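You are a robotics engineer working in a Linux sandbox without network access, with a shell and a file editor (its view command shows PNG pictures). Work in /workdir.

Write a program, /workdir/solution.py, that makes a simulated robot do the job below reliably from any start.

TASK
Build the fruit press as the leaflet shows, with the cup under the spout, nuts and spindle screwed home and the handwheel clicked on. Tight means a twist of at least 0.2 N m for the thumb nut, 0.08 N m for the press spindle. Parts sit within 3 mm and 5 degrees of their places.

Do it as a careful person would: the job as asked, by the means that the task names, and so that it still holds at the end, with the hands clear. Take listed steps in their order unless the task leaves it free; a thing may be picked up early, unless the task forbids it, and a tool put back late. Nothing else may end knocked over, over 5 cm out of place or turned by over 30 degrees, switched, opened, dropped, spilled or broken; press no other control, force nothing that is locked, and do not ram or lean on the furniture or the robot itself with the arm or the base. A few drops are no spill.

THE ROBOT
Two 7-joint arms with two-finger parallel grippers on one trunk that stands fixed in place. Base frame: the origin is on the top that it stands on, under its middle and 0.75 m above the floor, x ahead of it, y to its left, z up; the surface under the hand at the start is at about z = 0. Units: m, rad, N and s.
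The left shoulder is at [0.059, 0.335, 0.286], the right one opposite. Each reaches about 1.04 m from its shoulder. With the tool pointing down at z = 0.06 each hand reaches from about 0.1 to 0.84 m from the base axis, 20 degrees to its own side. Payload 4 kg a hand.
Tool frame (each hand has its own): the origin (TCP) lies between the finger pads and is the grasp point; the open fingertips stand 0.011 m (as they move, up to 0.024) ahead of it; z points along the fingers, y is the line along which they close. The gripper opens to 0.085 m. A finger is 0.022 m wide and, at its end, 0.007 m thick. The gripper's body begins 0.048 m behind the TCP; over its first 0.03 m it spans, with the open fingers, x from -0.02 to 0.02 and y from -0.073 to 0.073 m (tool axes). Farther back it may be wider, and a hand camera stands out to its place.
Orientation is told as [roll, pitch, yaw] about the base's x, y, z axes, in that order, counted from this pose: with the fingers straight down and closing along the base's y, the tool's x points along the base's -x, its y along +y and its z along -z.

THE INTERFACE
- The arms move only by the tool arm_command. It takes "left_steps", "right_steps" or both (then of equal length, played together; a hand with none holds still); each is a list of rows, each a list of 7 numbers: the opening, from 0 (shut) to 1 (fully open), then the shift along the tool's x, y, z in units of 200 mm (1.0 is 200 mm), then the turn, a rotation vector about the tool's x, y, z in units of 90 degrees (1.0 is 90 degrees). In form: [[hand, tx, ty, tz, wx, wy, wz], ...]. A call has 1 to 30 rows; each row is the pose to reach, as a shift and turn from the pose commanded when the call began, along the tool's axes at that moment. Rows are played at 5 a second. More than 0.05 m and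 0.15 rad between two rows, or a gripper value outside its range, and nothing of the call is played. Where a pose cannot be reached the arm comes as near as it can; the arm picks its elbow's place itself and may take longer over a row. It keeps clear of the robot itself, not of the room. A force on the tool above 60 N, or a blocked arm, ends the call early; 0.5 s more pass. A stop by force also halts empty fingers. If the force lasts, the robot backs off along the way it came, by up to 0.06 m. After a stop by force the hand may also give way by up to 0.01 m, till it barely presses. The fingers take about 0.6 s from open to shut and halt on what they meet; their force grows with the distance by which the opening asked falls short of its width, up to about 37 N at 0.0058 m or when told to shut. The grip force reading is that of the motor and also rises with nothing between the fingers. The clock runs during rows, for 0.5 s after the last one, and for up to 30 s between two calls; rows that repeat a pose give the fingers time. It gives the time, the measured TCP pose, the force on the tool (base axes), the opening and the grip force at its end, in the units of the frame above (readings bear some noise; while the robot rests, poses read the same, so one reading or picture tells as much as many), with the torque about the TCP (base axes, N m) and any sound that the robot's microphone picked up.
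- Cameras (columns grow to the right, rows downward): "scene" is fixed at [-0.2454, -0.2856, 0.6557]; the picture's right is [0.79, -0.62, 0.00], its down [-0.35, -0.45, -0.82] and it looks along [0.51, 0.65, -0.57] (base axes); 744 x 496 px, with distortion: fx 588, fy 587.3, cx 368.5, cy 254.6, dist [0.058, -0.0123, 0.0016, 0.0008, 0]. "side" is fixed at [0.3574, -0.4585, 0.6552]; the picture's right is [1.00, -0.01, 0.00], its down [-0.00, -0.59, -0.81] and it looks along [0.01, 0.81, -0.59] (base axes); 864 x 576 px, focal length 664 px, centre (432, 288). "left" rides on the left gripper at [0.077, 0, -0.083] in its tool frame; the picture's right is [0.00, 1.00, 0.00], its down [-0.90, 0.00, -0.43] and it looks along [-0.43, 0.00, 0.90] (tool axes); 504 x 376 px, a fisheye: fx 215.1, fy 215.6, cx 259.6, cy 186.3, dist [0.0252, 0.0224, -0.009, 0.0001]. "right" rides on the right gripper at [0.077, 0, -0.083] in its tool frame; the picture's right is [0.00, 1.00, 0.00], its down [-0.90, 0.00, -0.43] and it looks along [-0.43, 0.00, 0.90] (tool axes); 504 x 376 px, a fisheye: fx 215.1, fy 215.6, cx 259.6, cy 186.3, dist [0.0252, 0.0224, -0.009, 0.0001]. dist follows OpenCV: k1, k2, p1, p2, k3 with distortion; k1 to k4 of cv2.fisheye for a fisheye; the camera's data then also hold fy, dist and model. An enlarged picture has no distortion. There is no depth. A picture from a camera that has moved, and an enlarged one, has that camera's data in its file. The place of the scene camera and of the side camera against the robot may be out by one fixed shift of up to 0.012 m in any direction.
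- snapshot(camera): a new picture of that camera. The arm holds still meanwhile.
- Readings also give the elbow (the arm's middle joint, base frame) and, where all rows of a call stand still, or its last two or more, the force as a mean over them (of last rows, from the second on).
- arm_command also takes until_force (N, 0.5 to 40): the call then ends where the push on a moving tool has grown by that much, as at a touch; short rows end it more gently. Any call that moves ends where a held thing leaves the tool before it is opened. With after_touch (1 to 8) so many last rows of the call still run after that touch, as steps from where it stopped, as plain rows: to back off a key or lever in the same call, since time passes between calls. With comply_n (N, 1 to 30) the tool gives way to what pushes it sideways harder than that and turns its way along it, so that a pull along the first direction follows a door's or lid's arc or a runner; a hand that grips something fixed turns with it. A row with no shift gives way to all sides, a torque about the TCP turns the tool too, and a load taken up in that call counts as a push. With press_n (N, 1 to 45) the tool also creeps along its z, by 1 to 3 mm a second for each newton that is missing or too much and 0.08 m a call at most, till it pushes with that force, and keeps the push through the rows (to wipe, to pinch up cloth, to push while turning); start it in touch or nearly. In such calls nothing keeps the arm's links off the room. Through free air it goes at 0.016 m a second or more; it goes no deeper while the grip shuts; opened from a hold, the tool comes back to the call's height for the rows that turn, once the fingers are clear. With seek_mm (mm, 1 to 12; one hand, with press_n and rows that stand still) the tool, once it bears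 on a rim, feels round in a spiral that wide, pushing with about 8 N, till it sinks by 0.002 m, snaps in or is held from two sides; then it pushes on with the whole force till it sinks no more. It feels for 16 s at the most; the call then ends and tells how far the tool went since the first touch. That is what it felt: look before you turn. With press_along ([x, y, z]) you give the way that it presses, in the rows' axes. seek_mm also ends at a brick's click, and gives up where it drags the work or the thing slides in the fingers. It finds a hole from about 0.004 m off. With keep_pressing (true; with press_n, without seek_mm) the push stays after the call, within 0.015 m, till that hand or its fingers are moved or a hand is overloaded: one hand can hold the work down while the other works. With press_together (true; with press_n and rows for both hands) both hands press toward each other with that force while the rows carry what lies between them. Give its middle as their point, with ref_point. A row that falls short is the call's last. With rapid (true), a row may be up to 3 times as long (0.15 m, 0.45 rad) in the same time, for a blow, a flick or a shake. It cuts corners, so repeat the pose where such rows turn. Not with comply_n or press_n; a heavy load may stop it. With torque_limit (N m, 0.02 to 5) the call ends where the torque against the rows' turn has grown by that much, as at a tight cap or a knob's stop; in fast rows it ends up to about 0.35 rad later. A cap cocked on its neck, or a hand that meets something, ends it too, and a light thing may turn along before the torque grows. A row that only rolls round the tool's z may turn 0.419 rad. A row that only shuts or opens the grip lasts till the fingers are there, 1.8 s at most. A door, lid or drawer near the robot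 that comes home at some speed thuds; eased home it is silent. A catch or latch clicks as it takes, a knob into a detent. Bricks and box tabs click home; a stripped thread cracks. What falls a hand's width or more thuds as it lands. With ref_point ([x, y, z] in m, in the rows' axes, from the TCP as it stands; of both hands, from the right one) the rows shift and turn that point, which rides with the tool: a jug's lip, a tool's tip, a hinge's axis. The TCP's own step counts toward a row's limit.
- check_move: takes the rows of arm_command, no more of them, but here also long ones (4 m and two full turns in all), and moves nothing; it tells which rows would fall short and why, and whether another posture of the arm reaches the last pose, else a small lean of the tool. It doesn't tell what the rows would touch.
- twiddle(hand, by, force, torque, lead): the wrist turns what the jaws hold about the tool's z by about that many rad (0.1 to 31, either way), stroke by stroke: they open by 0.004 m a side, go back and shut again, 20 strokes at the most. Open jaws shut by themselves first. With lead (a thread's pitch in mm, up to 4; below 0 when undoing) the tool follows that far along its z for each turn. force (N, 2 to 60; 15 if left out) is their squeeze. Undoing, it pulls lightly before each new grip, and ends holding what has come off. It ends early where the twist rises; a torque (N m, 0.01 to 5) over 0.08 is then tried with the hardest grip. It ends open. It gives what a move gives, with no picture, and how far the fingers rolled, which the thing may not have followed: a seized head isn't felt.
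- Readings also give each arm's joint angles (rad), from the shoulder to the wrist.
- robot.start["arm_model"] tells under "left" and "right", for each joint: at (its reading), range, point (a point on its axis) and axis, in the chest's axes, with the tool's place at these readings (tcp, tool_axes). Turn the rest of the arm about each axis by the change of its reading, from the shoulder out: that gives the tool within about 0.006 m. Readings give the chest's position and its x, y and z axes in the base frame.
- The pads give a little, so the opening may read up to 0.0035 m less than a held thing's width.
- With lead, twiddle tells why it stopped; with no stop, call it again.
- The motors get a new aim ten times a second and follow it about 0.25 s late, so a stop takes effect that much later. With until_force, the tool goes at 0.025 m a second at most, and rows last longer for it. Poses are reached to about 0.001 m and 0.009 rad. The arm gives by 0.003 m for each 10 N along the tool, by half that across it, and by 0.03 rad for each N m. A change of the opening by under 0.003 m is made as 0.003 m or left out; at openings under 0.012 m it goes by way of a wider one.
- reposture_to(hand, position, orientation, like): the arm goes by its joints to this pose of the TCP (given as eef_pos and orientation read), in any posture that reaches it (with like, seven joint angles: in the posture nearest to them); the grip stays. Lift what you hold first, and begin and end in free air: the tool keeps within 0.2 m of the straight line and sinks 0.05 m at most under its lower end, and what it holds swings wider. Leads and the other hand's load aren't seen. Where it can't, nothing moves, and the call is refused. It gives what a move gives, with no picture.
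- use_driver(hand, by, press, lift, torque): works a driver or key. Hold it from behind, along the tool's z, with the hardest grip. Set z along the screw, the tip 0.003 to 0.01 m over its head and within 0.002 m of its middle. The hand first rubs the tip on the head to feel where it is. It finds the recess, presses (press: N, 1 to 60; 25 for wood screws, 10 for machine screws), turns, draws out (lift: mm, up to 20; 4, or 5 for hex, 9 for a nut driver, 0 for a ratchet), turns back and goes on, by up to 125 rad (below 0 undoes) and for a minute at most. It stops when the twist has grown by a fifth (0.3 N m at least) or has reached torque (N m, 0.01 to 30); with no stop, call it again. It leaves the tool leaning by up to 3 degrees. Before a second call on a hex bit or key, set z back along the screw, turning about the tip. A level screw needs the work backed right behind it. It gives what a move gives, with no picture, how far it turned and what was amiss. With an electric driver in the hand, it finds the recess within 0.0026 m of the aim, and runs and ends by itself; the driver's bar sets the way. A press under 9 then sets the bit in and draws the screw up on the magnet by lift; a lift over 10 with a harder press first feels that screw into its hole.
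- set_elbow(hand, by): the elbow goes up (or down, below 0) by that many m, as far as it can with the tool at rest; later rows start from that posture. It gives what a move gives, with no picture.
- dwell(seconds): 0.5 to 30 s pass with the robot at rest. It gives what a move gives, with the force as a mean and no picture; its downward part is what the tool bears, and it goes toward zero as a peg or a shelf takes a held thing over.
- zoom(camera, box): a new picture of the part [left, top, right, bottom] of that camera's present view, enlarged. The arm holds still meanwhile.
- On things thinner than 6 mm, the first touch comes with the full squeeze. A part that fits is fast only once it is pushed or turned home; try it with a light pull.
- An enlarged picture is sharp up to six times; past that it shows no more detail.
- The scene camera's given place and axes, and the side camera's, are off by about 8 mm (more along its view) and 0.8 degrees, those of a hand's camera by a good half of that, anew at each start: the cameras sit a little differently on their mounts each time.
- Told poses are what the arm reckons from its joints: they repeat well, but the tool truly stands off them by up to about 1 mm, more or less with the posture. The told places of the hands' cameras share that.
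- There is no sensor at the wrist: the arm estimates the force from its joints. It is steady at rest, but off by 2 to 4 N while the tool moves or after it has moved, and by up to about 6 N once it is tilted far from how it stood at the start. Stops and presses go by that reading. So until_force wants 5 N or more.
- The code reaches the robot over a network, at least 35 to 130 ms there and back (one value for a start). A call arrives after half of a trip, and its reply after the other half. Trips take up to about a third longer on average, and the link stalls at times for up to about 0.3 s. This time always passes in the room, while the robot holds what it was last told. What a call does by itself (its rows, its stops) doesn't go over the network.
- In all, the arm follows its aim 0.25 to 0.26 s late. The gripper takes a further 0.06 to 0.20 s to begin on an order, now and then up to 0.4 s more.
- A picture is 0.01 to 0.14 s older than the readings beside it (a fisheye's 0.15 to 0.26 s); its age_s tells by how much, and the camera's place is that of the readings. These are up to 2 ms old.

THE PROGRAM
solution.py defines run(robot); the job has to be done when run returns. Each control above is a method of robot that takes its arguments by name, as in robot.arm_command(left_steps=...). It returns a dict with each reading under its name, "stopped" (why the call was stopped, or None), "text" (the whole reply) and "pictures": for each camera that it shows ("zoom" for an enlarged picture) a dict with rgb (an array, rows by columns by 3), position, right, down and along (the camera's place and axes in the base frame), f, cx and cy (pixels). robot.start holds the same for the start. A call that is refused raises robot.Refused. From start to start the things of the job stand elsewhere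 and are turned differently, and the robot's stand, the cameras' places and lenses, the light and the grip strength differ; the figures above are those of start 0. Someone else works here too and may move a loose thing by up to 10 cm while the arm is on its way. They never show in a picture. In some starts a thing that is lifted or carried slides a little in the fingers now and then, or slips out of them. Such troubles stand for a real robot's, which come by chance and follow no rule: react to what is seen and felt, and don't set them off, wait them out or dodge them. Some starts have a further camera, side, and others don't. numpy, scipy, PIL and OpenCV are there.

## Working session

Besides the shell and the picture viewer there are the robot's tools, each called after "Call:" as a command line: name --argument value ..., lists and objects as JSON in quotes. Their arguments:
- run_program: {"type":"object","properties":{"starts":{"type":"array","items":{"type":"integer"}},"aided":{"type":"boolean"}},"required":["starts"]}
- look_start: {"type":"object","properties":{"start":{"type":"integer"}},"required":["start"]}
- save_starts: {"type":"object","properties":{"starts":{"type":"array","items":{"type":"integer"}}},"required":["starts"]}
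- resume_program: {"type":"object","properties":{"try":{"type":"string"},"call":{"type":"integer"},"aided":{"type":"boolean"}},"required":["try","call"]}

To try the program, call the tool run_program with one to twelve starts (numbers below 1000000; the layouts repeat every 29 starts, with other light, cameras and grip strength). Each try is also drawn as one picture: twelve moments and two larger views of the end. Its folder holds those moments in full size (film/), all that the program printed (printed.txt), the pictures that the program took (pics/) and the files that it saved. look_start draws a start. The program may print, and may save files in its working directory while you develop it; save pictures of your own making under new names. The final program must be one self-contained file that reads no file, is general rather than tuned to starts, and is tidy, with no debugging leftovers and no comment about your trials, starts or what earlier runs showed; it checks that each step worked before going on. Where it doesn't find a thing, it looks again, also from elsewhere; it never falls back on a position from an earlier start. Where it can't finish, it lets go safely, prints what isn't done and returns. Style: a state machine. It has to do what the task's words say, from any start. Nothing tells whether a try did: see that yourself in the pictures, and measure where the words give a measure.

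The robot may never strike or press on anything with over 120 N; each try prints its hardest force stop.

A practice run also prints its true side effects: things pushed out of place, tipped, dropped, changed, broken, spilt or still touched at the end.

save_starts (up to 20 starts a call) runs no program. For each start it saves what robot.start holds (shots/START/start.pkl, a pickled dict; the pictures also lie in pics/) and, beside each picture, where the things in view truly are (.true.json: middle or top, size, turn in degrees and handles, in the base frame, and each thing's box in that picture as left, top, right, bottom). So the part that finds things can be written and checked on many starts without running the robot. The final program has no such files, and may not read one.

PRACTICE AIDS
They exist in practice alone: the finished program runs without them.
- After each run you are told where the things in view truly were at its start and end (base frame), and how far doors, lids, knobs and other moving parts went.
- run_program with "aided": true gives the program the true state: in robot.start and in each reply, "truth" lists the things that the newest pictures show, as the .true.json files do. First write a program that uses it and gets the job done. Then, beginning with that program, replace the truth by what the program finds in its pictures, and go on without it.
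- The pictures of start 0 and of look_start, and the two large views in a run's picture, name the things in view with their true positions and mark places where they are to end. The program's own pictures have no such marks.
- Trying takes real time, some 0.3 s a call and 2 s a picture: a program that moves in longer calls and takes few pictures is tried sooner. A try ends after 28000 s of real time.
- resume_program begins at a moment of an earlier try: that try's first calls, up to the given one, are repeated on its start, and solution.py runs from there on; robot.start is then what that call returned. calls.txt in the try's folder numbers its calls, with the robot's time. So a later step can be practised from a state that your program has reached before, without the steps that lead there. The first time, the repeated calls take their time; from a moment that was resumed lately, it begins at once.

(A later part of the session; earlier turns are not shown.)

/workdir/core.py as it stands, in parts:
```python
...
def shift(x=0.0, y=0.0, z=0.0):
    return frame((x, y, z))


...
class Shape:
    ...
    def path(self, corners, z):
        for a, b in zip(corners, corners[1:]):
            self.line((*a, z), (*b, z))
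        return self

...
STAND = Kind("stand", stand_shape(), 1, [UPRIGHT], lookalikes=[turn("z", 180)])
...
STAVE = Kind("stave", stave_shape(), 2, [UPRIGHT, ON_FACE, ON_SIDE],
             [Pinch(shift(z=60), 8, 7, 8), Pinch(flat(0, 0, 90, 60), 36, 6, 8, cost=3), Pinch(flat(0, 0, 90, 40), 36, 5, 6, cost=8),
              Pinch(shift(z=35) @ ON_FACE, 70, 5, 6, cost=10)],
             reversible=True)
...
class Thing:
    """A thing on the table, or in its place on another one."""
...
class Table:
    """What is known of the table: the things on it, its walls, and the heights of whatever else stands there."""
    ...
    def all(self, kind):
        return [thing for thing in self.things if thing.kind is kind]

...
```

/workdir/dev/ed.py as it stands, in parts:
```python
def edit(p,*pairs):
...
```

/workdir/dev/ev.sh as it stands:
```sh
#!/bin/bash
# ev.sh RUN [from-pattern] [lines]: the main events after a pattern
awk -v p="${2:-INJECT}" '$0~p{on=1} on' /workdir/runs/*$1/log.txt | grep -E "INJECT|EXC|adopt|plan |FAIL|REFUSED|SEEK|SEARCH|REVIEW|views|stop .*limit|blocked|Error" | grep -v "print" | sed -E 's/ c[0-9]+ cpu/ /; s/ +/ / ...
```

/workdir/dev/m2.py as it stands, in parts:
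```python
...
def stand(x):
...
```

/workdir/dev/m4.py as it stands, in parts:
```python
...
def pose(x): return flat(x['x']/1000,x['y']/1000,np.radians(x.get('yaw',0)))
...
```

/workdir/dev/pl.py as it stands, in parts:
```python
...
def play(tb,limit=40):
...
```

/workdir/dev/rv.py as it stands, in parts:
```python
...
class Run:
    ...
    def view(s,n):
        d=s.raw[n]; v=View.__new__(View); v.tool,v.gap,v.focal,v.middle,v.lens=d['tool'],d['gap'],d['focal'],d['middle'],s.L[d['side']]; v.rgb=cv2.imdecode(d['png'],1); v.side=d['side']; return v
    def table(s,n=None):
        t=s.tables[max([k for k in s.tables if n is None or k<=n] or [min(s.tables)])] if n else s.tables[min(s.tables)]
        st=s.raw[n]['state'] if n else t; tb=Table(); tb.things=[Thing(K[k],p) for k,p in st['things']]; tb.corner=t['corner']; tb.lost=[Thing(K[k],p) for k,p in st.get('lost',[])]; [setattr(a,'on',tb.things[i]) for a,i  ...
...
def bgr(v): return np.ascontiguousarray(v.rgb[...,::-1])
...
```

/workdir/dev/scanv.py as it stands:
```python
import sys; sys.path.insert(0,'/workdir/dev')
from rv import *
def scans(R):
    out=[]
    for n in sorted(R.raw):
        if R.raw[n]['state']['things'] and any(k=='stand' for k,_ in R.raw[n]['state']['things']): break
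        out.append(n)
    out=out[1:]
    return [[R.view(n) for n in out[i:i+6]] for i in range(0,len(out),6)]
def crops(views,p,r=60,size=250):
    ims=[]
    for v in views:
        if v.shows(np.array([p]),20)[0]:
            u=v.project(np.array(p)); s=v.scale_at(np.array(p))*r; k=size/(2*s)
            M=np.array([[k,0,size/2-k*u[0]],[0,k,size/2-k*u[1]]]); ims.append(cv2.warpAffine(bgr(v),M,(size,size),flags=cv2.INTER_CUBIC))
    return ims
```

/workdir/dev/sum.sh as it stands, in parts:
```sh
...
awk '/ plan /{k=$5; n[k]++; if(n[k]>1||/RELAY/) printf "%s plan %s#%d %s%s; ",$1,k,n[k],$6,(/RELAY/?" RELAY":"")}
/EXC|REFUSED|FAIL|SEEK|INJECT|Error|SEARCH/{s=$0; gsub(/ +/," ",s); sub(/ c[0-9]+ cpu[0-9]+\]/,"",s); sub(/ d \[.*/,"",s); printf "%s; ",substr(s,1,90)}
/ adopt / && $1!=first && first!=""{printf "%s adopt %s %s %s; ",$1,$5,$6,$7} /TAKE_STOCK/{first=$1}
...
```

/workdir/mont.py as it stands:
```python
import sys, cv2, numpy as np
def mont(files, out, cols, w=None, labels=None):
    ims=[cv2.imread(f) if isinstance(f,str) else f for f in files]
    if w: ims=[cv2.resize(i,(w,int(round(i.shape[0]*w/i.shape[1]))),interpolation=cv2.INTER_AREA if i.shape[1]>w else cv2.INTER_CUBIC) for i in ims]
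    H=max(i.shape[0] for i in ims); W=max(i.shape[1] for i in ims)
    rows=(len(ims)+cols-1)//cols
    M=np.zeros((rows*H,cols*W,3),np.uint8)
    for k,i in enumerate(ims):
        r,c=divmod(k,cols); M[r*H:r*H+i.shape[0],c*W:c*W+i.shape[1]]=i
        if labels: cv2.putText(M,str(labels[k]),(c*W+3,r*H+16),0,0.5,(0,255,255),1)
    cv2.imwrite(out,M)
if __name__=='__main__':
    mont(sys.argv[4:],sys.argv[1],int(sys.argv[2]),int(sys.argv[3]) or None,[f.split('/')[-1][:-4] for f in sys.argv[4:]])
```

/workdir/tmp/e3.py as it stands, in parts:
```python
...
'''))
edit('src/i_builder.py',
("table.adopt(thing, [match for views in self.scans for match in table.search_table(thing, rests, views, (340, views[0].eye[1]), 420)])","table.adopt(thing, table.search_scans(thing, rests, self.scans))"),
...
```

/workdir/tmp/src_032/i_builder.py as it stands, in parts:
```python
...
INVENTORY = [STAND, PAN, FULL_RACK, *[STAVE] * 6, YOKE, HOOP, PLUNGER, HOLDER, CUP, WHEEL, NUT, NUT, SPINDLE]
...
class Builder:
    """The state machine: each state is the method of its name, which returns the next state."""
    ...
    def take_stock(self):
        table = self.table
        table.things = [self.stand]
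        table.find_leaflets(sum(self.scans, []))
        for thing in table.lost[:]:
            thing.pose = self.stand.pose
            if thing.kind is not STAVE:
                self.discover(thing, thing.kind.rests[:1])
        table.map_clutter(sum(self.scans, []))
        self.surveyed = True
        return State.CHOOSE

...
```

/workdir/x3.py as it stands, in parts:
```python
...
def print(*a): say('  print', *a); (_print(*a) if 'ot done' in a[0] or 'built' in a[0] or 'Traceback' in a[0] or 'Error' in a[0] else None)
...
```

```bash
cd /workdir && export OMP_NUM_THREADS=1 OPENCV_FOR_THREADS_NUM=1 && python3 - <<'E'
import sys; sys.path.insert(0,'dev')
from rv import *
print([ (t.kind.name,t.pose[:3,3].round()) for t in Run('033_start45').table().things if t.kind in (STAND,STAVE)][:3])
from ed import edit
edit('src/i_builder.py',
 ("""        for thing in table.lost[:]:
            thing.pose = self.stand.pose
            if thing.kind is not STAVE:
""","""        for thing in table.lost:
            thing.pose = self.stand.pose
        for thing in table.lost[:]:
            if thing.kind is not STAVE:
"""))
E
python3 build.py x2.py x3.py; cat > dev/e2e.py <<'E'
# e2e.py RUN...: take_stock and the whole plan offline
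import sys; sys.path.insert(0,'/workdir/dev')
from scanv import *
from pl import play
from multiprocessing import Pool
def job(r):
    R=Run(r); old=R.table(); b=Builder.__new__(Builder); b.scans=scans(R)[-7:]; b.table=tb=Table(); tb.corner=old.corner
    tb.lost=[Thing(k,shift()) for k in INVENTORY[1:]]; b.stand=old.all(STAND)[0]; b.take_stock()
    return r+' lost '+str([t.kind.name for t in tb.lost])+' '+'; '.join(play(tb))
with Pool(2) as p:
    for s in p.imap(job,sys.argv[1:]): print(s,flush=True)
E
python3 dev/e2e.py 033_start45 033_start48; bash dev/ev.sh 033_start48 INJECT 12; rm -rf runs/033_*/pics
```

```text
[('stand', array([426.,  24.,   0.])), ('stave', array([426.,  24.,   0.])), ('stave', array([426.,  24.,   0.]))]
2064 lines
033_start45 lost [] cup r 0 w42 0/0; pan r 0 w3.5 0/0; stave r 3 w36 0/0; stave r 3 w36 0/0; stave r 1 w8 0/0; stave l 0 w8 0/0; stave l 1 w8 0/0; stave l 1 w8 0/0; hoop r 8 w12 0/0; plunger r 1 w18 0/0; yoke l 1 w30 0/0; nut l 1 w27.6 0/0; nut l 0 w27.6 0/0; spindle l 21 w28 42/48; handwheel r 0 w55 0/0
033_start48 lost [] cup l 2 w42 12/12; pan l 1 w3.5 0/0; stave r 5 w36 0/0; stave l 4 w36 0/0; stave r 0 w8 0/0; stave l 1 w8 0/0; stave r 1 w8 0/0; stave l 1 w8 0/0; hoop l 10 w12 12/12; plunger l 0 w18 0/0; yoke r 9 w30 12/12; nut r 0 w27.6 0/0; nut r 5 w27.6 24/24; spindle r 22 w54 12/12 RELAY; spindle r 10 w28 42/48; handwheel l 0 w55 0/0
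[201 78] INJECT cup 0.71 [ 304 358 137 0 -0 -176 ]
[205 78] EXC Slipped injected
[207 78] REVIEW cup left [304 357 90 ]
[229 79] views [57, 58, 59]
[229 81] adopt True cup 0.81 [240 374 20 1 90 -12] next ['0.79', '0.51']
[229 90] plan cup cup left cost 45 w 42 lean 18 18 RELAY [240 374 20 0 90 -14 ] [227 226 21 90 90 0 ]
[281 93] plan cup cup right cost 19 w 42 lean 30 60 RELAY [226 226 21 0 -90 90] [ 250 403 0 0 0 -120 ]
[311 104] plan cup cup right cost 32 w 42 lean 6 6 RELAY [226 189 21 180 -90 90] [194 129 21 0 -90 0 ]
[366 107] plan cup cup right cost 16 w 42 lean 42 48 RELAY [ 194 128 21 -180 -90 -179] [234 204 0 0 0 180 ]
[418 109] plan cup cup right cost 0 w 42 lean 0 0 [ 234 204 0 0 0 -105 ] [273 279 14 0 0 178]
[479 113] plan pan pan left cost 0 w 3 lean 0 0 [ 384 469 0 0 0 -180 ] [365 253 60 0 0 164]
[548 252] EXC Setback no hand can take the stave to its place
```

Call:
run_program --starts '[48,31,34,37,39,41,43,45]' --aided true

```text
start 48: the program ran to its end; ended at 2371 s after 1078 calls; force stops 0; side effects: none; picture: runs/034_start48/film.png
truly, at the start (base frame, m): press stand middle [0.337, 0.261, 0.101], turned -106.0 degrees; juice cup middle [0.234, 0.578, 0.02], turned -49.0 degrees; juice pan middle [0.372, 0.47, 0.012], turned -90.0 degrees; oak stave middle [0.229, 0.09, 0.047], turned -91.0 degrees; oak stave middle [0.228, 0.018, 0.047], turned -91.0 degrees; oak stave middle [0.269, 0.089, 0.047], turned -91.0 degrees; oak stave middle [0.268, 0.017, 0.047], turned -91.0 degrees; oak stave middle [0.309, 0.088, 0.047], turned -91.0 degrees; oak stave middle [0.308, 0.016, 0.047], turned -91.0 degrees; basket hoop middle [0.111, 0.548, 0.008], turned 71.0 degrees; press plunger middle [0.46, -0.108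, 0.039], turned -86.0 degrees; press yoke middle [0.161, 0.292, 0.01], turned 91.0 degrees; thumb nut middle [0.044, 0.23, 0.008], turned 33.0 degrees; thumb nut middle [0.072, 0.16, 0.008], turned -175.0 degrees; press spindle middle [0.273, -0.073, 0.014], turned -177.0 degrees; handwheel middle [0.432, 0.059, 0.009], turned -78.0 degrees
truly, at the end (base frame, m): press stand middle [0.337, 0.261, 0.101], turned -106.0 degrees; juice cup middle [0.273, 0.279, 0.033], turned -82.0 degrees; juice pan middle [0.353, 0.256, 0.072], turned -105.0 degrees; oak stave middle [0.375, 0.291, 0.099], turned -13.0 degrees; oak stave middle [0.327, 0.242, 0.099], turned 104.0 degrees; oak stave middle [0.356, 0.213, 0.099], turned 165.0 degrees; oak stave middle [0.404, 0.262, 0.099], turned -75.0 degrees; oak stave middle [0.338, 0.281, 0.099], turned 45.0 degrees; oak stave middle [0.394, 0.225, 0.099], turned -135.0 degrees; basket hoop middle [0.366, 0.253, 0.129], turned -105.0 degrees; press plunger middle [0.366, 0.253, 0.115], turned -54.0 degrees; press yoke middle [0.366, 0.252, 0.176], turned 74.0 degrees; thumb nut middle [0.2, 0.181, 0.008], turned 102.0 degrees; thumb nut middle [0.342, 0.173, 0.19], turned 131.0 degrees; press spindle middle [0.273, -0.073, 0.014], turned -177.0 degrees; handwheel middle [0.432, 0.059, 0.009], turned -78.0 degrees
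ABORT
Not done: thumb nut 2, spindle, handwheel

start 31: the program ran to its end; ended at 650 s after 229 calls; force stops 0; side effects: none; picture: runs/034_start31/film.png
truly, at the start (base frame, m): press stand middle [0.378, 0.026, 0.101], turned -86.0 degrees; juice cup middle [0.177, 0.328, 0.02], turned 174.0 degrees; juice pan middle [0.402, 0.354, 0.012], turned -51.0 degrees; oak stave middle [0.249, -0.131, 0.047], turned -96.0 degrees; oak stave middle [0.242, -0.203, 0.047], turned -96.0 degrees; oak stave middle [0.289, -0.135, 0.047], turned -96.0 degrees; oak stave middle [0.282, -0.207, 0.047], turned -96.0 degrees; oak stave middle [0.328, -0.139, 0.047], turned -96.0 degrees; oak stave middle [0.321, -0.211, 0.047], turned -96.0 degrees; basket hoop middle [0.194, 0.216, 0.008], turned -22.0 degrees; press plunger middle [0.449, -0.152, 0.039], turned -106.0 degrees; press yoke middle [0.23, 0.02, 0.01], turned -90.0 degrees; thumb nut middle [0.163, 0.084, 0.008], turned 57.0 degrees; thumb nut middle [0.15, 0.031, 0.008], turned -93.0 degrees; press spindle middle [0.131, -0.175, 0.014], turned 99.0 degrees; handwheel middle [0.61, -0.295, 0.009], turned 97.0 degrees
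truly, at the end (base frame, m): press stand middle [0.378, 0.026, 0.101], turned -86.0 degrees; juice cup middle [0.312, 0.022, 0.033], turned 169.0 degrees; juice pan middle [0.497, 0.206, 0.012], turned -31.0 degrees; oak stave middle [0.249, -0.131, 0.047], turned -96.0 degrees; oak stave middle [0.242, -0.203, 0.047], turned -96.0 degrees; oak stave middle [0.289, -0.135, 0.047], turned -96.0 degrees; oak stave middle [0.282, -0.207, 0.047], turned -96.0 degrees; oak stave middle [0.328, -0.139, 0.047], turned -96.0 degrees; oak stave middle [0.321, -0.211, 0.047], turned -96.0 degrees; basket hoop middle [0.194, 0.216, 0.008], turned -22.0 degrees; press plunger middle [0.449, -0.152, 0.039], turned -106.0 degrees; press yoke middle [0.23, 0.02, 0.01], turned -90.0 degrees; thumb nut middle [0.163, 0.084, 0.008], turned 57.0 degrees; thumb nut middle [0.15, 0.031, 0.008], turned -93.0 degrees; press spindle middle [0.131, -0.175, 0.014], turned 99.0 degrees; handwheel middle [0.61, -0.295, 0.009], turned 97.0 degrees
Not done: pan, stave 1, stave 2, stave 3, stave 4, stave 5, stave 6, hoop, plunger, yoke, thumb nut 1, thumb nut 2, spindle, handwheel

start 34: the program ran to its end; ended at 575 s after 225 calls; force stops 0; side effects: none; picture: runs/034_start34/film.png
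truly, at the start (base frame, m): press stand middle [0.407, 0.072, 0.101], turned -87.0 degrees; juice cup middle [0.194, 0.294, 0.02], turned -131.0 degrees; juice pan middle [0.447, 0.364, 0.012], turned 140.0 degrees; oak stave middle [0.262, -0.158, 0.047], turned -95.0 degrees; oak stave middle [0.256, -0.23, 0.047], turned -95.0 degrees; oak stave middle [0.302, -0.162, 0.047], turned -95.0 degrees; oak stave middle [0.296, -0.233, 0.047], turned -95.0 degrees; oak stave middle [0.342, -0.165, 0.047], turned -95.0 degrees; oak stave middle [0.336, -0.237, 0.047], turned -95.0 degrees; basket hoop middle [0.158, 0.15, 0.008], turned -81.0 degrees; press plunger middle [0.447, -0.131, 0.039], turned -91.0 degrees; press yoke middle [0.154, -0.106, 0.01], turned -109.0 degrees; thumb nut middle [0.164, 0.04, 0.008], turned -141.0 degrees; thumb nut middle [0.269, 0.036, 0.008], turned 114.0 degrees; press spindle middle [0.493, -0.244, 0.014], turned -35.0 degrees; handwheel middle [0.56, -0.362, 0.009], turned 116.0 degrees
truly, at the end (base frame, m): press stand middle [0.407, 0.072, 0.101], turned -87.0 degrees; juice cup middle [0.282, 0.218, 0.02], turned -108.0 degrees; juice pan middle [0.44, 0.062, 0.072], turned 117.0 degrees; oak stave middle [0.262, -0.158, 0.047], turned -95.0 degrees; oak stave middle [0.256, -0.23, 0.047], turned -95.0 degrees; oak stave middle [0.302, -0.162, 0.047], turned -95.0 degrees; oak stave middle [0.296, -0.233, 0.047], turned -95.0 degrees; oak stave middle [0.342, -0.165, 0.047], turned -95.0 degrees; oak stave middle [0.336, -0.237, 0.047], turned -95.0 degrees; basket hoop middle [0.158, 0.15, 0.008], turned -81.0 degrees; press plunger middle [0.447, -0.131, 0.039], turned -91.0 degrees; press yoke middle [0.154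, -0.106, 0.01], turned -109.0 degrees; thumb nut middle [0.164, 0.04, 0.008], turned -141.0 degrees; thumb nut middle [0.269, 0.036, 0.008], turned 114.0 degrees; press spindle middle [0.493, -0.244, 0.014], turned -35.0 degrees; handwheel middle [0.56, -0.362, 0.009], turned 116.0 degrees
Not done: cup, pan, stave 1, stave 2, stave 3, stave 4, stave 5, stave 6, hoop, plunger, yoke, thumb nut 1, thumb nut 2, spindle, handwheel

start 37: the program ran to its end; ended at 1155 s after 403 calls; force stops 0; side effects: none; picture: runs/034_start37/film.png
truly, at the start (base frame, m): press stand middle [0.394, 0.22, 0.101], turned -93.0 degrees; juice cup middle [0.107, 0.473, 0.02], turned -171.0 degrees; juice pan middle [0.4, 0.428, 0.012], turned 9.0 degrees; oak stave middle [0.255, 0.004, 0.047], turned -97.0 degrees; oak stave middle [0.247, -0.068, 0.047], turned -97.0 degrees; oak stave middle [0.295, -0.001, 0.047], turned -97.0 degrees; oak stave middle [0.286, -0.072, 0.047], turned -97.0 degrees; oak stave middle [0.335, -0.005, 0.047], turned -97.0 degrees; oak stave middle [0.326, -0.077, 0.047], turned -97.0 degrees; basket hoop middle [0.408, 0.603, 0.008], turned 80.0 degrees; press plunger middle [0.426, 0.025, 0.039], turned -81.0 degrees; press yoke middle [0.111, 0.173, 0.01], turned -97.0 degrees; thumb nut middle [0.227, 0.156, 0.008], turned 4.0 degrees; thumb nut middle [0.247, 0.425, 0.008], turned -171.0 degrees; press spindle middle [0.482, -0.157, 0.014], turned 172.0 degrees; handwheel middle [0.562, -0.083, 0.009], turned -70.0 degrees
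truly, at the end (base frame, m): press stand middle [0.394, 0.22, 0.101], turned -93.0 degrees; juice cup middle [0.329, 0.223, 0.033], turned 43.0 degrees; juice pan middle [0.404, 0.462, 0.012], turned 106.0 degrees; oak stave middle [0.255, 0.004, 0.047], turned -97.0 degrees; oak stave middle [0.247, -0.068, 0.047], turned -97.0 degrees; oak stave middle [0.295, -0.001, 0.047], turned -97.0 degrees; oak stave middle [0.286, -0.072, 0.047], turned -97.0 degrees; oak stave middle [0.335, -0.005, 0.047], turned -97.0 degrees; oak stave middle [0.326, -0.077, 0.047], turned -97.0 degrees; basket hoop middle [0.575, 0.541, 0.008], turned 89.0 degrees; press plunger middle [0.426, 0.025, 0.039], turned -81.0 degrees; press yoke middle [0.111, 0.173, 0.01], turned -97.0 degrees; thumb nut middle [0.227, 0.156, 0.008], turned 4.0 degrees; thumb nut middle [0.247, 0.425, 0.008], turned -171.0 degrees; press spindle middle [0.482, -0.157, 0.014], turned 172.0 degrees; handwheel middle [0.562, -0.083, 0.009], turned -70.0 degrees
Not done: pan, stave 1, stave 2, stave 3, stave 4, stave 5, stave 6, hoop, plunger, yoke, thumb nut 1, thumb nut 2, spindle, handwheel

start 39: the program ran to its end; ended at 1402 s after 556 calls; force stops 0; side effects: none; picture: runs/034_start39/film.png
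truly, at the start (base frame, m): press stand middle [0.39, 0.005, 0.101], turned -90.0 degrees; juice cup middle [0.25, 0.365, 0.02], turned 80.0 degrees; juice pan middle [0.552, 0.282, 0.012], turned -92.0 degrees; oak stave middle [0.222, -0.203, 0.047], turned -70.0 degrees; oak stave middle [0.247, -0.271, 0.047], turned -70.0 degrees; oak stave middle [0.26, -0.19, 0.047], turned -70.0 degrees; oak stave middle [0.284, -0.258, 0.047], turned -70.0 degrees; oak stave middle [0.297, -0.176, 0.047], turned -70.0 degrees; oak stave middle [0.322, -0.244, 0.047], turned -70.0 degrees; basket hoop middle [0.287, 0.186, 0.008], turned 180.0 degrees; press plunger middle [0.429, -0.166, 0.039], turned -81.0 degrees; press yoke middle [0.157, -0.011, 0.01], turned -98.0 degrees; thumb nut middle [0.42, 0.432, 0.008], turned 114.0 degrees; thumb nut middle [0.426, 0.166, 0.008], turned -10.0 degrees; press spindle middle [0.231, -0.075, 0.014], turned 129.0 degrees; handwheel middle [0.633, -0.327, 0.009], turned 128.0 degrees
truly, at the end (base frame, m): press stand middle [0.39, 0.005, 0.101], turned -90.0 degrees; juice cup middle [0.325, 0.005, 0.033], turned 27.0 degrees; juice pan middle [0.407, 0.006, 0.072], turned -91.0 degrees; oak stave middle [0.524, 0.031, 0.031], turned 95.0 degrees; oak stave middle [0.386, -0.014, 0.099], turned -60.0 degrees; oak stave middle [0.42, 0.046, 0.099], turned -179.0 degrees; oak stave middle [0.454, 0.025, 0.099], turned 119.0 degrees; oak stave middle [0.419, -0.034, 0.099], turned -1.0 degrees; oak stave middle [0.454, -0.014, 0.099], turned -121.0 degrees; basket hoop middle [0.287, 0.186, 0.008], turned 180.0 degrees; press plunger middle [0.429, -0.166, 0.039], turned -81.0 degrees; press yoke middle [0.157, -0.011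, 0.01], turned -98.0 degrees; thumb nut middle [0.42, 0.432, 0.008], turned 114.0 degrees; thumb nut middle [0.426, 0.166, 0.008], turned -10.0 degrees; press spindle middle [0.231, -0.075, 0.014], turned 129.0 degrees; handwheel middle [0.633, -0.327, 0.009], turned 128.0 degrees
Not done: stave 6, hoop, plunger, yoke, thumb nut 1, thumb nut 2, spindle, handwheel

start 41: the program ran to its end; ended at 1850 s after 890 calls; force stops 0; side effects: none; picture: runs/034_start41/film.png
truly, at the start (base frame, m): press stand middle [0.34, 0.014, 0.101], turned -4.0 degrees; juice cup middle [0.143, 0.099, 0.02], turned 91.0 degrees; juice pan middle [0.407, 0.209, 0.012], turned -85.0 degrees; oak stave middle [0.215, -0.16, 0.047], turned -94.0 degrees; oak stave middle [0.21, -0.232, 0.047], turned -94.0 degrees; oak stave middle [0.255, -0.163, 0.047], turned -94.0 degrees; oak stave middle [0.25, -0.235, 0.047], turned -94.0 degrees; oak stave middle [0.295, -0.165, 0.047], turned -94.0 degrees; oak stave middle [0.29, -0.237, 0.047], turned -94.0 degrees; basket hoop middle [0.2, 0.252, 0.008], turned -177.0 degrees; press plunger middle [0.424, -0.172, 0.039], turned -170.0 degrees; press yoke middle [0.12, -0.065, 0.01], turned -102.0 degrees; thumb nut middle [0.282, 0.376, 0.008], turned -44.0 degrees; thumb nut middle [0.352, -0.323, 0.008], turned -173.0 degrees; press spindle middle [0.237, -0.311, 0.014], turned -175.0 degrees; handwheel middle [0.567, -0.36, 0.009], turned -120.0 degrees
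truly, at the end (base frame, m): press stand middle [0.34, 0.014, 0.101], turned -4.0 degrees; juice cup middle [0.335, -0.053, 0.033], turned 94.0 degrees; juice pan middle [0.342, 0.03, 0.072], turned -3.0 degrees; oak stave middle [0.364, 0.076, 0.099], turned -33.0 degrees; oak stave middle [0.321, 0.009, 0.099], turned -33.0 degrees; oak stave middle [0.303, 0.045, 0.099], turned -93.0 degrees; oak stave middle [0.361, 0.008, 0.099], turned 27.0 degrees; oak stave middle [0.383, 0.041, 0.099], turned -93.0 degrees; oak stave middle [0.324, 0.078, 0.099], turned 27.0 degrees; basket hoop middle [0.342, 0.044, 0.129], turned 57.0 degrees; press plunger middle [0.343, 0.044, 0.115], turned -164.0 degrees; press yoke middle [0.341, 0.044, 0.176], turned 176.0 degrees; thumb nut middle [0.401, 0.075, 0.022], turned -133.0 degrees; thumb nut middle [0.352, -0.323, 0.008], turned -173.0 degrees; press spindle middle [0.237, -0.311, 0.014], turned -175.0 degrees; handwheel middle [0.567, -0.36, 0.009], turned -120.0 degrees
Not done: thumb nut 1, thumb nut 2, spindle, handwheel

start 43: the program ran to its end; ended at 2409 s after 1103 calls; force stops 0; side effects: none; picture: runs/034_start43/film.png
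truly, at the start (base frame, m): press stand middle [0.374, 0.069, 0.101], turned -80.0 degrees; juice cup middle [0.34, 0.445, 0.02], turned -148.0 degrees; juice pan middle [0.412, 0.285, 0.012], turned -94.0 degrees; oak stave middle [0.269, -0.166, 0.047], turned -81.0 degrees; oak stave middle [0.28, -0.237, 0.047], turned -81.0 degrees; oak stave middle [0.309, -0.16, 0.047], turned -81.0 degrees; oak stave middle [0.32, -0.231, 0.047], turned -81.0 degrees; oak stave middle [0.348, -0.154, 0.047], turned -81.0 degrees; oak stave middle [0.359, -0.225, 0.047], turned -81.0 degrees; basket hoop middle [0.235, 0.345, 0.008], turned 173.0 degrees; press plunger middle [0.5, -0.31, 0.039], turned -70.0 degrees; press yoke middle [0.151, 0.111, 0.01], turned 116.0 degrees; thumb nut middle [0.28, 0.234, 0.008], turned 36.0 degrees; thumb nut middle [0.2, -0.268, 0.008], turned 152.0 degrees; press spindle middle [0.137, -0.042, 0.014], turned -127.0 degrees; handwheel middle [0.443, -0.112, 0.009], turned -168.0 degrees
truly, at the end (base frame, m): press stand middle [0.374, 0.069, 0.101], turned -80.0 degrees; juice cup middle [0.308, 0.058, 0.033], turned -178.0 degrees; juice pan middle [0.391, 0.073, 0.072], turned -79.0 degrees; oak stave middle [0.441, 0.063, 0.099], turned -109.0 degrees; oak stave middle [0.366, 0.089, 0.099], turned -109.0 degrees; oak stave middle [0.396, 0.114, 0.099], turned 12.0 degrees; oak stave middle [0.374, 0.049, 0.099], turned -49.0 degrees; oak stave middle [0.411, 0.036, 0.099], turned 11.0 degrees; oak stave middle [0.433, 0.101, 0.099], turned -49.0 degrees; basket hoop middle [0.403, 0.074, 0.129], turned 101.0 degrees; press plunger middle [0.404, 0.074, 0.115], turned -6.0 degrees; press yoke middle [0.404, 0.074, 0.176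], turned 100.0 degrees; thumb nut middle [0.418, -0.008, 0.19], turned -26.0 degrees; thumb nut middle [0.39, 0.156, 0.19], turned -168.0 degrees; press spindle middle [0.404, 0.074, 0.187], turned -108.0 degrees; handwheel middle [0.404, 0.074, 0.211], turned -157.0 degrees
The fruit press is built.

start 45: the program ran to its end; ended at 2557 s after 1158 calls; force stops 0; side effects: none; picture: runs/034_start45/film.png
truly, at the start (base frame, m): press stand middle [0.396, 0.024, 0.101], turned -89.0 degrees; juice cup middle [0.111, 0.145, 0.02], turned 97.0 degrees; juice pan middle [0.378, 0.23, 0.012], turned -90.0 degrees; oak stave middle [0.254, -0.142, 0.047], turned -95.0 degrees; oak stave middle [0.248, -0.214, 0.047], turned -95.0 degrees; oak stave middle [0.294, -0.145, 0.047], turned -95.0 degrees; oak stave middle [0.288, -0.217, 0.047], turned -95.0 degrees; oak stave middle [0.334, -0.149, 0.047], turned -95.0 degrees; oak stave middle [0.327, -0.221, 0.047], turned -95.0 degrees; basket hoop middle [0.217, 0.304, 0.008], turned 29.0 degrees; press plunger middle [0.48, -0.401, 0.039], turned 94.0 degrees; press yoke middle [0.235, 0.039, 0.01], turned -79.0 degrees; thumb nut middle [0.467, -0.119, 0.008], turned 14.0 degrees; thumb nut middle [0.174, -0.253, 0.008], turned 151.0 degrees; press spindle middle [0.406, -0.115, 0.014], turned -12.0 degrees; handwheel middle [0.501, -0.284, 0.009], turned 23.0 degrees
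truly, at the end (base frame, m): press stand middle [0.396, 0.024, 0.101], turned -89.0 degrees; juice cup middle [0.33, 0.023, 0.033], turned 31.0 degrees; juice pan middle [0.413, 0.024, 0.072], turned -89.0 degrees; oak stave middle [0.461, 0.006, 0.099], turned 61.0 degrees; oak stave middle [0.392, 0.044, 0.099], turned -119.0 degrees; oak stave middle [0.425, 0.064, 0.099], turned 2.0 degrees; oak stave middle [0.392, 0.004, 0.099], turned -59.0 degrees; oak stave middle [0.427, -0.015, 0.099], turned 1.0 degrees; oak stave middle [0.46, 0.045, 0.099], turned -59.0 degrees; basket hoop middle [0.426, 0.026, 0.129], turned 92.0 degrees; press plunger middle [0.426, 0.025, 0.115], turned 124.0 degrees; press yoke middle [0.425, 0.023, 0.176], turned -89.0 degrees; thumb nut middle [0.427, -0.059, 0.19], turned -38.0 degrees; thumb nut middle [0.425, 0.107, 0.19], turned 165.0 degrees; press spindle middle [0.425, 0.023, 0.187], turned 169.0 degrees; handwheel middle [0.425, 0.023, 0.211], turned 101.0 degrees
The fruit press is built.
```

```bash
cd /workdir; rm -rf runs/034_*/pics runs/033_*; for s in 48 31 34 37; do echo "== $s"; bash dev/ev.sh 034_start$s INJECT 200 130 | grep -v "views\|REVIEW\|injected" | awk '!/ plan /||c<2{print} / plan /{c++} !/ plan /{c=0}' | head -22; done
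```

```text
== 48
[432 120] INJECT stave 0.79 [352 197 267 0 0 148]
[473 156] adopt False stave 0.30 [276 88 35 4 2 89] next ['0.21', '0.21']
[473 156] SEARCH stave 1 left 
[547 173] adopt True stave 0.81 [ 139 306 4 90 0 -158] next ['0.81', '0.60']
[547 199] plan stave_1 stave left cost 3 w 36 lean 0 0 [268 88 12 0 0 88] [355 213 64 0 0 -15]
[641 226] plan stave_2 stave left cost 3 w 36 lean 0 0 [228 88 12 0 0 88] [375 290 64 0 0 164]
[796 258] INJECT stave 0.73 [ 381 176 246 -0 -0 -123]
[832 287] adopt True stave 0.90 [364 101 17 6 70 73] next ['0.57', '0.49']
[832 313] plan stave_3 stave left cost 33 w 8 lean 14 6 RELAY [ 390 162 40 173 -70 -106] [463 582 18 180 -90 0 ]
[898 315] EXC Slipped the part slipped out of the fingers
[928 318] adopt True stave 0.83 [458 567 3 90 0 174] next ['0.82', '-0.09']
[928 350] plan stave_3 stave left cost 26 w 36 lean 30 60 RELAY [464 637 3 90 0 -5] [ 395 546 0 0 0 -150 ]
[1003 352] INJECT stave 0.91 [ 390 548 171 3 -13 -162 ]
[1035 355] adopt True stave 0.94 [241 524 3 90 0 -57] next ['0.94', '0.57']
[1035 401] plan stave_3 stave left cost 30 w 36 lean 30 60 RELAY [182 487 3 90 0 122] [ 392 554 0 0 0 -150 ]
[1111 427] plan stave_3 stave left cost 4 w 8 lean 0 0 [ 392 554 -0 0 0 -150 ] [ 392 224 64 0 0 -135]
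[1380 488] SEEK
[1414 488] SEEK
[1415 488] EXC Setback the stave 5 does not go into its place
[1468 514] plan stave_5 stave left cost 0 w 8 lean 0 0 [ 551 -29 0 0 0 -151] [326 242 64 0 0 104]
[1550 535] plan stave_6 yoke right cost 11 w 30 lean 36 36 RELAY [160 292 -0 0 0 -89] [ 325 532 0 0 0 -120 ]
[1599 537] EXC Setback the hand has no room where it is to go
== 31
[258 91] INJECT pan 0.09 [ 431 339 98 0 0 -142]
[284 95] adopt True pan 0.93 [ 431 339 -1 0 0 -142] next ['0.15']
[284 95] plan pan pan left cost 1 w 3 lean 0 0 [ 431 339 -1 0 0 -142] [ 406 27 60 0 0 -176]
[318 97] INJECT pan 0.76 [ 439 101 247 0 0 -168]
[354 141] adopt True pan 0.82 [490 195 20 179 -0 59] next ['0.26', '0.23']
[354 157] EXC Setback no hand can take the pan to its place
[412 181] EXC Setback no hand can take the pan to its place
[464 204] EXC Setback no hand can take the pan to its place
[516 227] EXC Setback no hand can take the pan to its place
[566 248] EXC Setback no hand can take the pan to its place
[616 307] adopt True pan 0.80 [490 195 21 179 -0 58] next ['0.25', '0.22']
[616 308] REFUSED reposture_to it found no way there; nothing moved [0.15, 0.53, 0.02, 1.15, -0.01, 1.46, -0.64] [0.1, 0.05, 0.0, 
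== 34
[259 93] INJECT pan 0.88 [437 123 257 0 0 167]
[292 98] v61 many stand FAIL 0.53 (0.53 0.52 of 6) -> [ 437 73 -1 0 0 -176]
[292 138] adopt True pan 0.87 [ 451 67 80 -179 0 -152] next ['0.19']
[292 149] plan pan cup right cost 0 w 42 lean 0 0 RELAY [341 68 14 0 0 168] [ 281 218 0 0 0 -105 ]
[371 152] EXC Setback no hand can take the cup to its place
[405 161] EXC Setback no hand can take the cup to its place
[446 164] EXC Setback no hand can take the cup to its place
[479 168] EXC Setback no hand can take the cup to its place
[510 220] adopt True pan 0.89 [ 451 67 80 -179 0 -152] next []
[510 221] EXC Setback no hand can take the cup to its place
== 37
[311 108] INJECT pan 0.48 [ 431 335 258 -0 0 -129]
[334 150] adopt True pan 0.81 [416 465 21 179 0 138] next ['0.37', '0.32']
[334 167] plan pan hoop left cost 0 w 12 lean 0 0 RELAY [408 601 0 0 0 -70] [573 541 0 0 0 -60 ]
[396 169] INJECT hoop 1.00 [573 541 24 -0 -0 -60]
[426 172] adopt True hoop 0.91 [575 540 0 0 0 -0] next ['0.61', '0.54']
[426 190] EXC Setback no hand can take the pan to its place
[476 209] EXC Setback no hand can take the pan to its place
[522 227] EXC Setback no hand can take the pan to its place
[567 245] EXC Setback no hand can take the pan to its place
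[613 302] adopt False pan 0.80 [416 465 21 179 0 138] next ['0.31', '0.27']
[613 302] SEARCH pan left 
[680 320] adopt False pan 0.30 [ 415 466 0 0 0 -162] next ['0.24', '0.21']
[680 320] SEARCH pan right 
[726 374] adopt False pan 0.77 [416 467 21 178 -0 138] next ['0.44', '0.40']
[780 430] adopt False pan 0.17 [ 256 -225 81 -118 69 161] next ['0.13', '0.12']
[836 481] adopt False pan 0.77 [ 416 465 22 -179 0 137] next ['0.37', '0.32']
[836 481] SEARCH pan left 
[904 499] adopt False pan 0.30 [ 415 466 -0 0 0 -165] next ['0.24', '0.22']
[904 499] SEARCH pan right 
[947 552] adopt False pan 0.74 [416 465 22 179 -0 138] next ['0.46', '0.46']
[1008 604] adopt False pan 0.10 [ 133 117 71 -114 -10 -93] next ['0.06', '0.00']
[1064 655] adopt False pan 0.71 [416 465 22 179 0 139] next ['0.30', '0.28']
```

```bash
cd /workdir && echo == 48; bash dev/ev.sh 034_start48 "1550 c" 200 130 | grep -v "views\|REVIEW\|injected" | head -28; for s in 39 41; do echo "== $s"; bash dev/ev.sh 034_start$s INJECT 200 130 | grep -v "views\|REVIEW\|injected" | awk '!/ plan /||c<1{print} / plan /{c++} !/ plan /{c=0}' | head -20; done
```

```text
== 48
[1550 535] plan stave_6 yoke right cost 11 w 30 lean 36 36 RELAY [160 292 -0 0 0 -89] [ 325 532 0 0 0 -120 ]
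[1599 537] EXC Setback the hand has no room where it is to go
[1602 538] EXC Setback the hand has no room where it is to go
[1664 544] v215 many stave FAIL 0.44 (0.44 0.86 of 5) -> [ 138 305 3 91 -0 -159]
[1664 572] plan stave_6 stave left cost 57 w 70 lean 35 54 RELAY [124 373 3 91 -1 8] [236 572 18 -90 -90 0 ]
[1722 574] REFUSED reposture_to it found no way there; nothing moved [-0.11, 0.64, 0.0, 2.48, 0.01, 0.62, -0.03] [-0.26, 0.65, 0.5
[1742 578] plan stave_6 stave right cost 17 w 8 lean 42 48 RELAY [237 641 18 91 -90 -1] [182 395 0 0 0 -60 ]
[1815 580] plan stave_6 stave right cost 1 w 8 lean 12 12 [182 396 0 0 0 -60] [ 338 279 64 0 0 -136 ]
[1898 587] plan hoop hoop left cost 10 w 12 lean 12 12 [111 549 0 0 0 -19 ] [364 252 121 0 0 164]
[1956 589] plan plunger plunger left cost 0 w 18 lean 0 0 [ 459 -109 0 0 0 130] [365 251 76 0 0 165]
[2009 592] plan yoke yoke left cost 0 w 30 lean 0 0 [ 325 535 -0 0 0 -119] [ 366 251 166 0 0 -105]
[2060 594] plan thumb_nut_1 nut right cost 0 w 27 lean 0 0 [ 71 159 0 0 0 -90 ] [ 342 172 190 0 0 -121]
[2320 601] plan thumb_nut_2 nut right cost 4 w 27 lean 24 24 [ 42 229 0 0 0 -45 ] [ 388 331 190 0 0 -121]
[2355 602] EXC Setback the hand has no room where it is to go
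[2361 603] EXC Slipped the part slipped out of the fingers
== 39
[502 105] INJECT stave 0.98 [451 19 273 0 0 118]
[526 140] adopt True stave 0.94 [501 24 3 41 13 93] next ['0.35', '0.30']
[526 169] plan stave_4 stave right cost 4 w 8 lean 0 0 [ 284 -258 12 0 0 110] [453 24 64 0 0 -61]
[711 228] EXC Setback no hand can take the stave to its place
[767 261] EXC Setback no hand can take the stave to its place
[834 288] EXC Setback no hand can take the stave to its place
[891 319] EXC Setback no hand can take the stave to its place
[951 351] EXC Setback no hand can take the stave to its place
[1011 384] adopt False stave 0.94 [500 23 4 42 12 95 ] next ['0.23', '0.21']
[1011 384] SEARCH stave 6 left 
[1073 398] adopt False stave 0.50 [ 24 -297 0 0 0 43] next ['0.39', '0.35']
[1073 398] SEARCH stave 6 right 
[1114 433] adopt True stave 0.95 [500 24 5 41 13 93] next ['0.47', '0.47']
[1200 441] v163 many stave FAIL 0.52 (0.52 0.62 of 3) -> [513 28 6 24 11 92]
[1200 475] adopt False stave 0.95 [501 23 5 41 14 93] next ['0.40', '0.21']
[1200 475] SEARCH stave 6 right 
[1266 490] adopt False stave 0.43 [ 23 -297 0 0 0 45] next ['0.34', '0.33']
[1266 490] SEARCH stave 6 right 
[1304 522] adopt True stave 0.92 [501 24 5 41 13 93] next ['0.26', '0.26']
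== 41
[832 132] INJECT yoke 0.14 [157 -62 109 -0 0 92]
[863 140] adopt True yoke 0.94 [162 -60 -1 0 0 88] next ['0.82', '0.33']
[863 141] plan yoke yoke right cost 1 w 30 lean 0 0 [162 -60 -1 0 0 -91] [342 43 166 0 0 176]
[965 146] INJECT nut 0.97 [ 425 50 236 0 -0 -137]
[1001 169] adopt False nut 0.22 [ 559 -115 103 -178 75 0] next ['0.01', '0.00']
[1001 169] SEARCH thumb nut 1 right 
[1062 178] adopt True nut 0.99 [244 333 13 -0 90 38] next ['0.74', '0.69']
[1062 178] plan thumb_nut_1 nut left cost 17 w 27 lean 30 60 [ 244 333 13 0 -90 -141] [424 38 190 0 0 56]
[1113 180] INJECT nut 0.68 [404 142 179 41 -22 85 ]
[1150 192] adopt False nut 0.09 [336 46 174 0 26 -39] next ['0.09', '0.03']
[1150 192] SEARCH thumb nut 1 left 
[1194 201] adopt False nut 0.53 [ 252 -828 13 -177 90 82] next ['0.49', '0.43']
[1194 201] SEARCH thumb nut 1 right 
[1228 215] adopt False nut 0.03 [ 345 46 173 -1 24 -151 ] next ['0.00', '0.00']
[1263 220] adopt False nut 0.00 [404 142 179 41 -22 85 ] next ['-0.15', '-0.22']
[1294 233] adopt True nut 0.95 [400 75 12 2 -1 134] next ['0.63', '0.52']
[1294 244] EXC Setback no hand can take the nut to its place
[1340 260] EXC Setback no hand can take the nut to its place
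[1386 276] EXC Setback no hand can take the nut to its place
[1430 289] EXC Setback no hand can take the nut to its place
```

```bash
cd /workdir && for d in runs/03*; do grep -B4 -A14 "EXC Slipped the part" $d/log.txt | grep -E " held |EXC Slipped the| stop |REVIEW|adopt" | sed -E 's/ c[0-9]+ cpu[0-9]+//; s/ +/ /g; s/ d \[[^]]*\]//; s/-?0\. /0 /g; s/\.[0-9]( |\])/\1/g; s/EXC Slipped the part slipped out of the fingers/SLIP/; s/next.*//' | cut -c1-75 | tr '\n' ';' | sed "s|^|$(basename $d) |; s/$/\n/"; done | grep SLIP; sed -n 166,179p src/b_shapes.py; sed -n 146,160p src/b_shapes.py
```

```text
030_start16 [248] v58 held pan OK 0.97 -> [ 391 229 33 0 0 -179];[250] stop arm_command stopped in row 4 (right hand): the held thing left t;[250] SLIP;[252] REVIEW pan right [378 229 25. ];[278] adopt True pan 0.94 [ 404 234 -0 0 0 -178. ] ;
031_start3 [603] v107 held stave OK 0.94 -> [ 210 -323 47 0 0 100];[606] stop reposture_to stopped (left hand): the held thing left the tool; ;[606] SLIP;[608] REVIEW stave 6 left [ 300 -202. 25. ];[1052] v160 held nut OK 0.96 -> [ 99 -66 35 0 0 0];[1055] stop reposture_to stopped (left hand): the held thing left the tool;;[1055] SLIP;[1057] REVIEW thumb nut 1 left [135 -90 25. ];[1090] adopt True nut 0.97 [124. -95 -1. 0 0 0 ] ;
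032_start30 [749] SLIP;[751] REVIEW yoke left [147 -19 25. ];[777] adopt True yoke 0.90 [148 -17 -1 0 0 120] ;
032_start35 [459] stop arm_command stopped in row 9 (left hand): the held thing left th;[459] SLIP;[461] REVIEW stave 4 left [ 353 -239 25. ];[489] adopt True stave 0.87 [ 354 -238 11 -0 -0 90] ;
032_start36 [190] v50 held cup OK 1.00 -> [ 282 360 34 0 -0 -112];[194] stop reposture_to stopped (right hand): the held thing left the tool;;[194] SLIP;[196] REVIEW cup right [344 93 90 ];
032_start42 [252] v58 held pan OK 0.96 -> [290 268 33 -0 0 -90 ];[256] stop reposture_to stopped (right hand): the held thing left the tool;;[256] SLIP;[256] REVIEW pan right [358 208 25. ];[279] adopt True pan 0.95 [ 368 241 -0 0 0 -127] ;
034_start43 [289] stop arm_command stopped in row 6 (left hand): the held thing left th;[289] SLIP;[291] REVIEW pan left [412 284 25. ];[310] adopt True pan 0.95 [425 284 -1 0 0 176] ;[340] v61 held pan OK 0.99 -> [426 283 33 -0 0 176];[444] v77 held stave OK 0.96 -> [ 308 -159 46. -0 -0 99];[449] stop reposture_to stopped (right hand): the held thing left the tool;;[449] SLIP;[449] REVIEW stave 2 right [369 -50 90 ];[470] adopt True stave 0.78 [365 -56. -0 0 0 135] ;[816] stop arm_command stopped in row 9 (right hand): the held thing left t;[816] SLIP;[818] REVIEW hoop right [235 344 25. ];[847] adopt True hoop 0.92 [236 341 -1 0 0 23] ;[1448] stop arm_command stopped in row 4 (right hand): the held thing left ;[1448] SLIP;[1450] REVIEW thumb nut 2 right [ 324 -137 25. ];[1482] adopt True nut 0.62 [414 -6 195 2 3 148] ;[1742] stop arm_command stopped in row 4 (right hand): the held thing left ;[1742] SLIP;[1743] REVIEW thumb nut 2 right [ 313 -137. 25. ];[1769] adopt True nut 0.68 [ 298 -139 24 114 85 136. ] ;[1818] stop arm_command stopped in row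 4 (right hand): the held thing left ;[1818] SLIP;[1819] REVIEW thumb nut 2 right [ 304. -137 25. ];[1848] adopt True nut 0.69 [ 287 -136 24. -148 89 -152] ;
034_start48 [194] v56 held cup OK 0.92 -> [ 234 578. 34 0 -0 -127];[196] SLIP;[196] stop arm_command stopped in row 1 (left hand): the held thing left th;[196] EXC Setback stopped in row 1 (left hand): the held thing left the too;[196] print recover: stopped in row 1 (left hand): the held thing left the ;[198] REVIEW cup left [234 578. 25. ];[230] adopt True cup 0.96 [278 560 0 0 0 0 ] ;[890] v147 held stave OK 1.00 -> [ 390 160 75 172 -70 -105];[898] stop reposture_to stopped (left hand): the held thing left the tool; ;[898] SLIP;[900] REVIEW stave 3 left [503 563 25. ];[928] adopt True stave 0.83 [458 567 3 90 0 174] ;[987] v153 held stave OK 1.00 (0.76 1.00 of 6) -> [466 635 34 85 -0 -5];[2358] v292 held nut OK 0.91 -> [ 43 230 74 -0 0 -45. ];[2361] stop reposture_to stopped (right hand): the held thing left the tool;[2361] SLIP;
def pan_shape():
    """x points along the spout."""
    shape = Shape().ring(62, 23, span=(14, 346)).ring(58.5, 23, span=(14, 346)).ring(62, 0, span=(20, 340))
    shape.outline(hexagon(33.6), 16).prism(hexagon(33.6), 0, 16).prism(polygon(24, 62), 0, 4)
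    for k in range(6):
        shape.path(spun([(48.2, -12), (48.2, 12)], 30 + 60 * k), 18)
        shape.outline(spun([(39, 0), (48.6, -6), (48.6, 6)], 60 * k), 16)
    for k in range(1, 24):
        shape.prism(spun(rectangle(58.5, 61.4, -8.2, 8.2), 15 * k), 0, 23)
    for side in (1, -1):
        shape.path([(64, 11.8 * side), (86, 11.8 * side), (86, 9 * side), (64, 9 * side)], 13.7)
    return shape.prism(rectangle(58, 86, -11.8, 11.8), 0, 13.7)



def stand_shape():
    """x points from the platform's middle to the cup's seat."""
    shape = Shape("green", trim="grey").prism(rectangle(-69, 69, -99, 99), 0, 11).prism(rectangle(0, 129, -32, 32), 0, 11)
    for z in (2, 10):
        shape.path([(-70, -88), (-70, 88)], z).path([(130, -21), (130, 21)], z)
        for side in (1, -1):
            for a, b in (((-58, 100), (58, 100)), ((70, 88), (70, 36)), ((73, 33), (118, 33))):
                shape.path(np.array([a, b]) * (1, side), z)
    for at in ((0, POST_Y), (0, -POST_Y)):
        shape.rod(7, 30, POST_TOP, at).ring(7, POST_TOP, at).rod(4, POST_TOP, STUD_TOP - 1, at).ring(3.1, STUD_TOP, at)
    shape.ring(69.5, PLATFORM - 2).prism(polygon(36, 69.5), 50, PLATFORM - 2)
    return shape.ring(25, 15, (SEAT_X, 0)).ring(22.4, 15, (SEAT_X, 0))
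```

```bash
cd /workdir && python3 - <<'E'
import sys,re; sys.path.insert(0,'dev')
from rv import *
ims=[]
for r,t in (('034_start39',526),('034_start41',1294),('034_start34',292)):
    R=Run(r); ns=[eval(l.split('views')[1]) for l in open(R.dir+'/log.txt') if ' views ' in l and l.startswith(f'[{t} ')][0]
    ims+=[cv2.resize(bgr(R.view(n))[90:420,90:420],(440,440)) for n in ns]
mont(ims,'tmp/m.png',3,None)
E
bash dev/ev.sh 034_start43 "1448 c" 30 130 | grep -v "views\|REVIEW" | head -16
```

```text
[1448 257] EXC Slipped the part slipped out of the fingers
[1482 266] adopt True nut 0.62 [414 -6 195 2 3 148] next ['0.55', '0.18']
[1482 267] plan thumb_nut_2 nut left cost 4 w 27 lean 4 0 [414 -6 195 0 4 118] [389 155 190 0 0 144]
[1501 270] plan thumb_nut_2 nut right cost 5 w 27 lean 8 12 [420 -13 195 1 -4 -91] [ 389 155 190 0 0 -125]
[1513 272] plan thumb_nut_2 nut left cost 4 w 27 lean 4 0 [418 -5 195 -0 4 103] [389 155 190 0 0 144]
[1524 274] plan thumb_nut_2 nut left cost 4 w 27 lean 4 0 [419 -14 195 -0 4 103] [389 155 190 0 0 144]
[1530 276] v200 measure nut FAIL 0.52 (0.52 0.52 of 6) -> [419 -16 195 -0 4 103]
[1530 276] EXC Setback the nut is not where it seemed to be
[1552 281] v203 many nut FAIL 0.36 -> [418 -9 193 0 4 103]
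[1552 291] adopt False nut 0.14 [420 -15 196 0 4 103] next ['-0.37', '-0.38']
[1552 291] SEARCH thumb nut 2 right 
[1599 303] adopt False nut 0.51 [ 310 -814 13 -2 90 0] next ['0.48', '0.46']
[1599 303] SEARCH thumb nut 2 right 
[1635 320] adopt False nut 0.10 [418 -13 195 -0 3 103] next ['-0.33', '-0.34']
[1676 327] adopt True nut 0.73 [ 306 -136 24 -11 83 -28] next ['0.48', '0.47']
[1710 333] plan thumb_nut_2 nut right cost 18 w 27 lean 24 60 [ 306 -136 24 0 -83 162] [389 155 190 0 0 -50]
```

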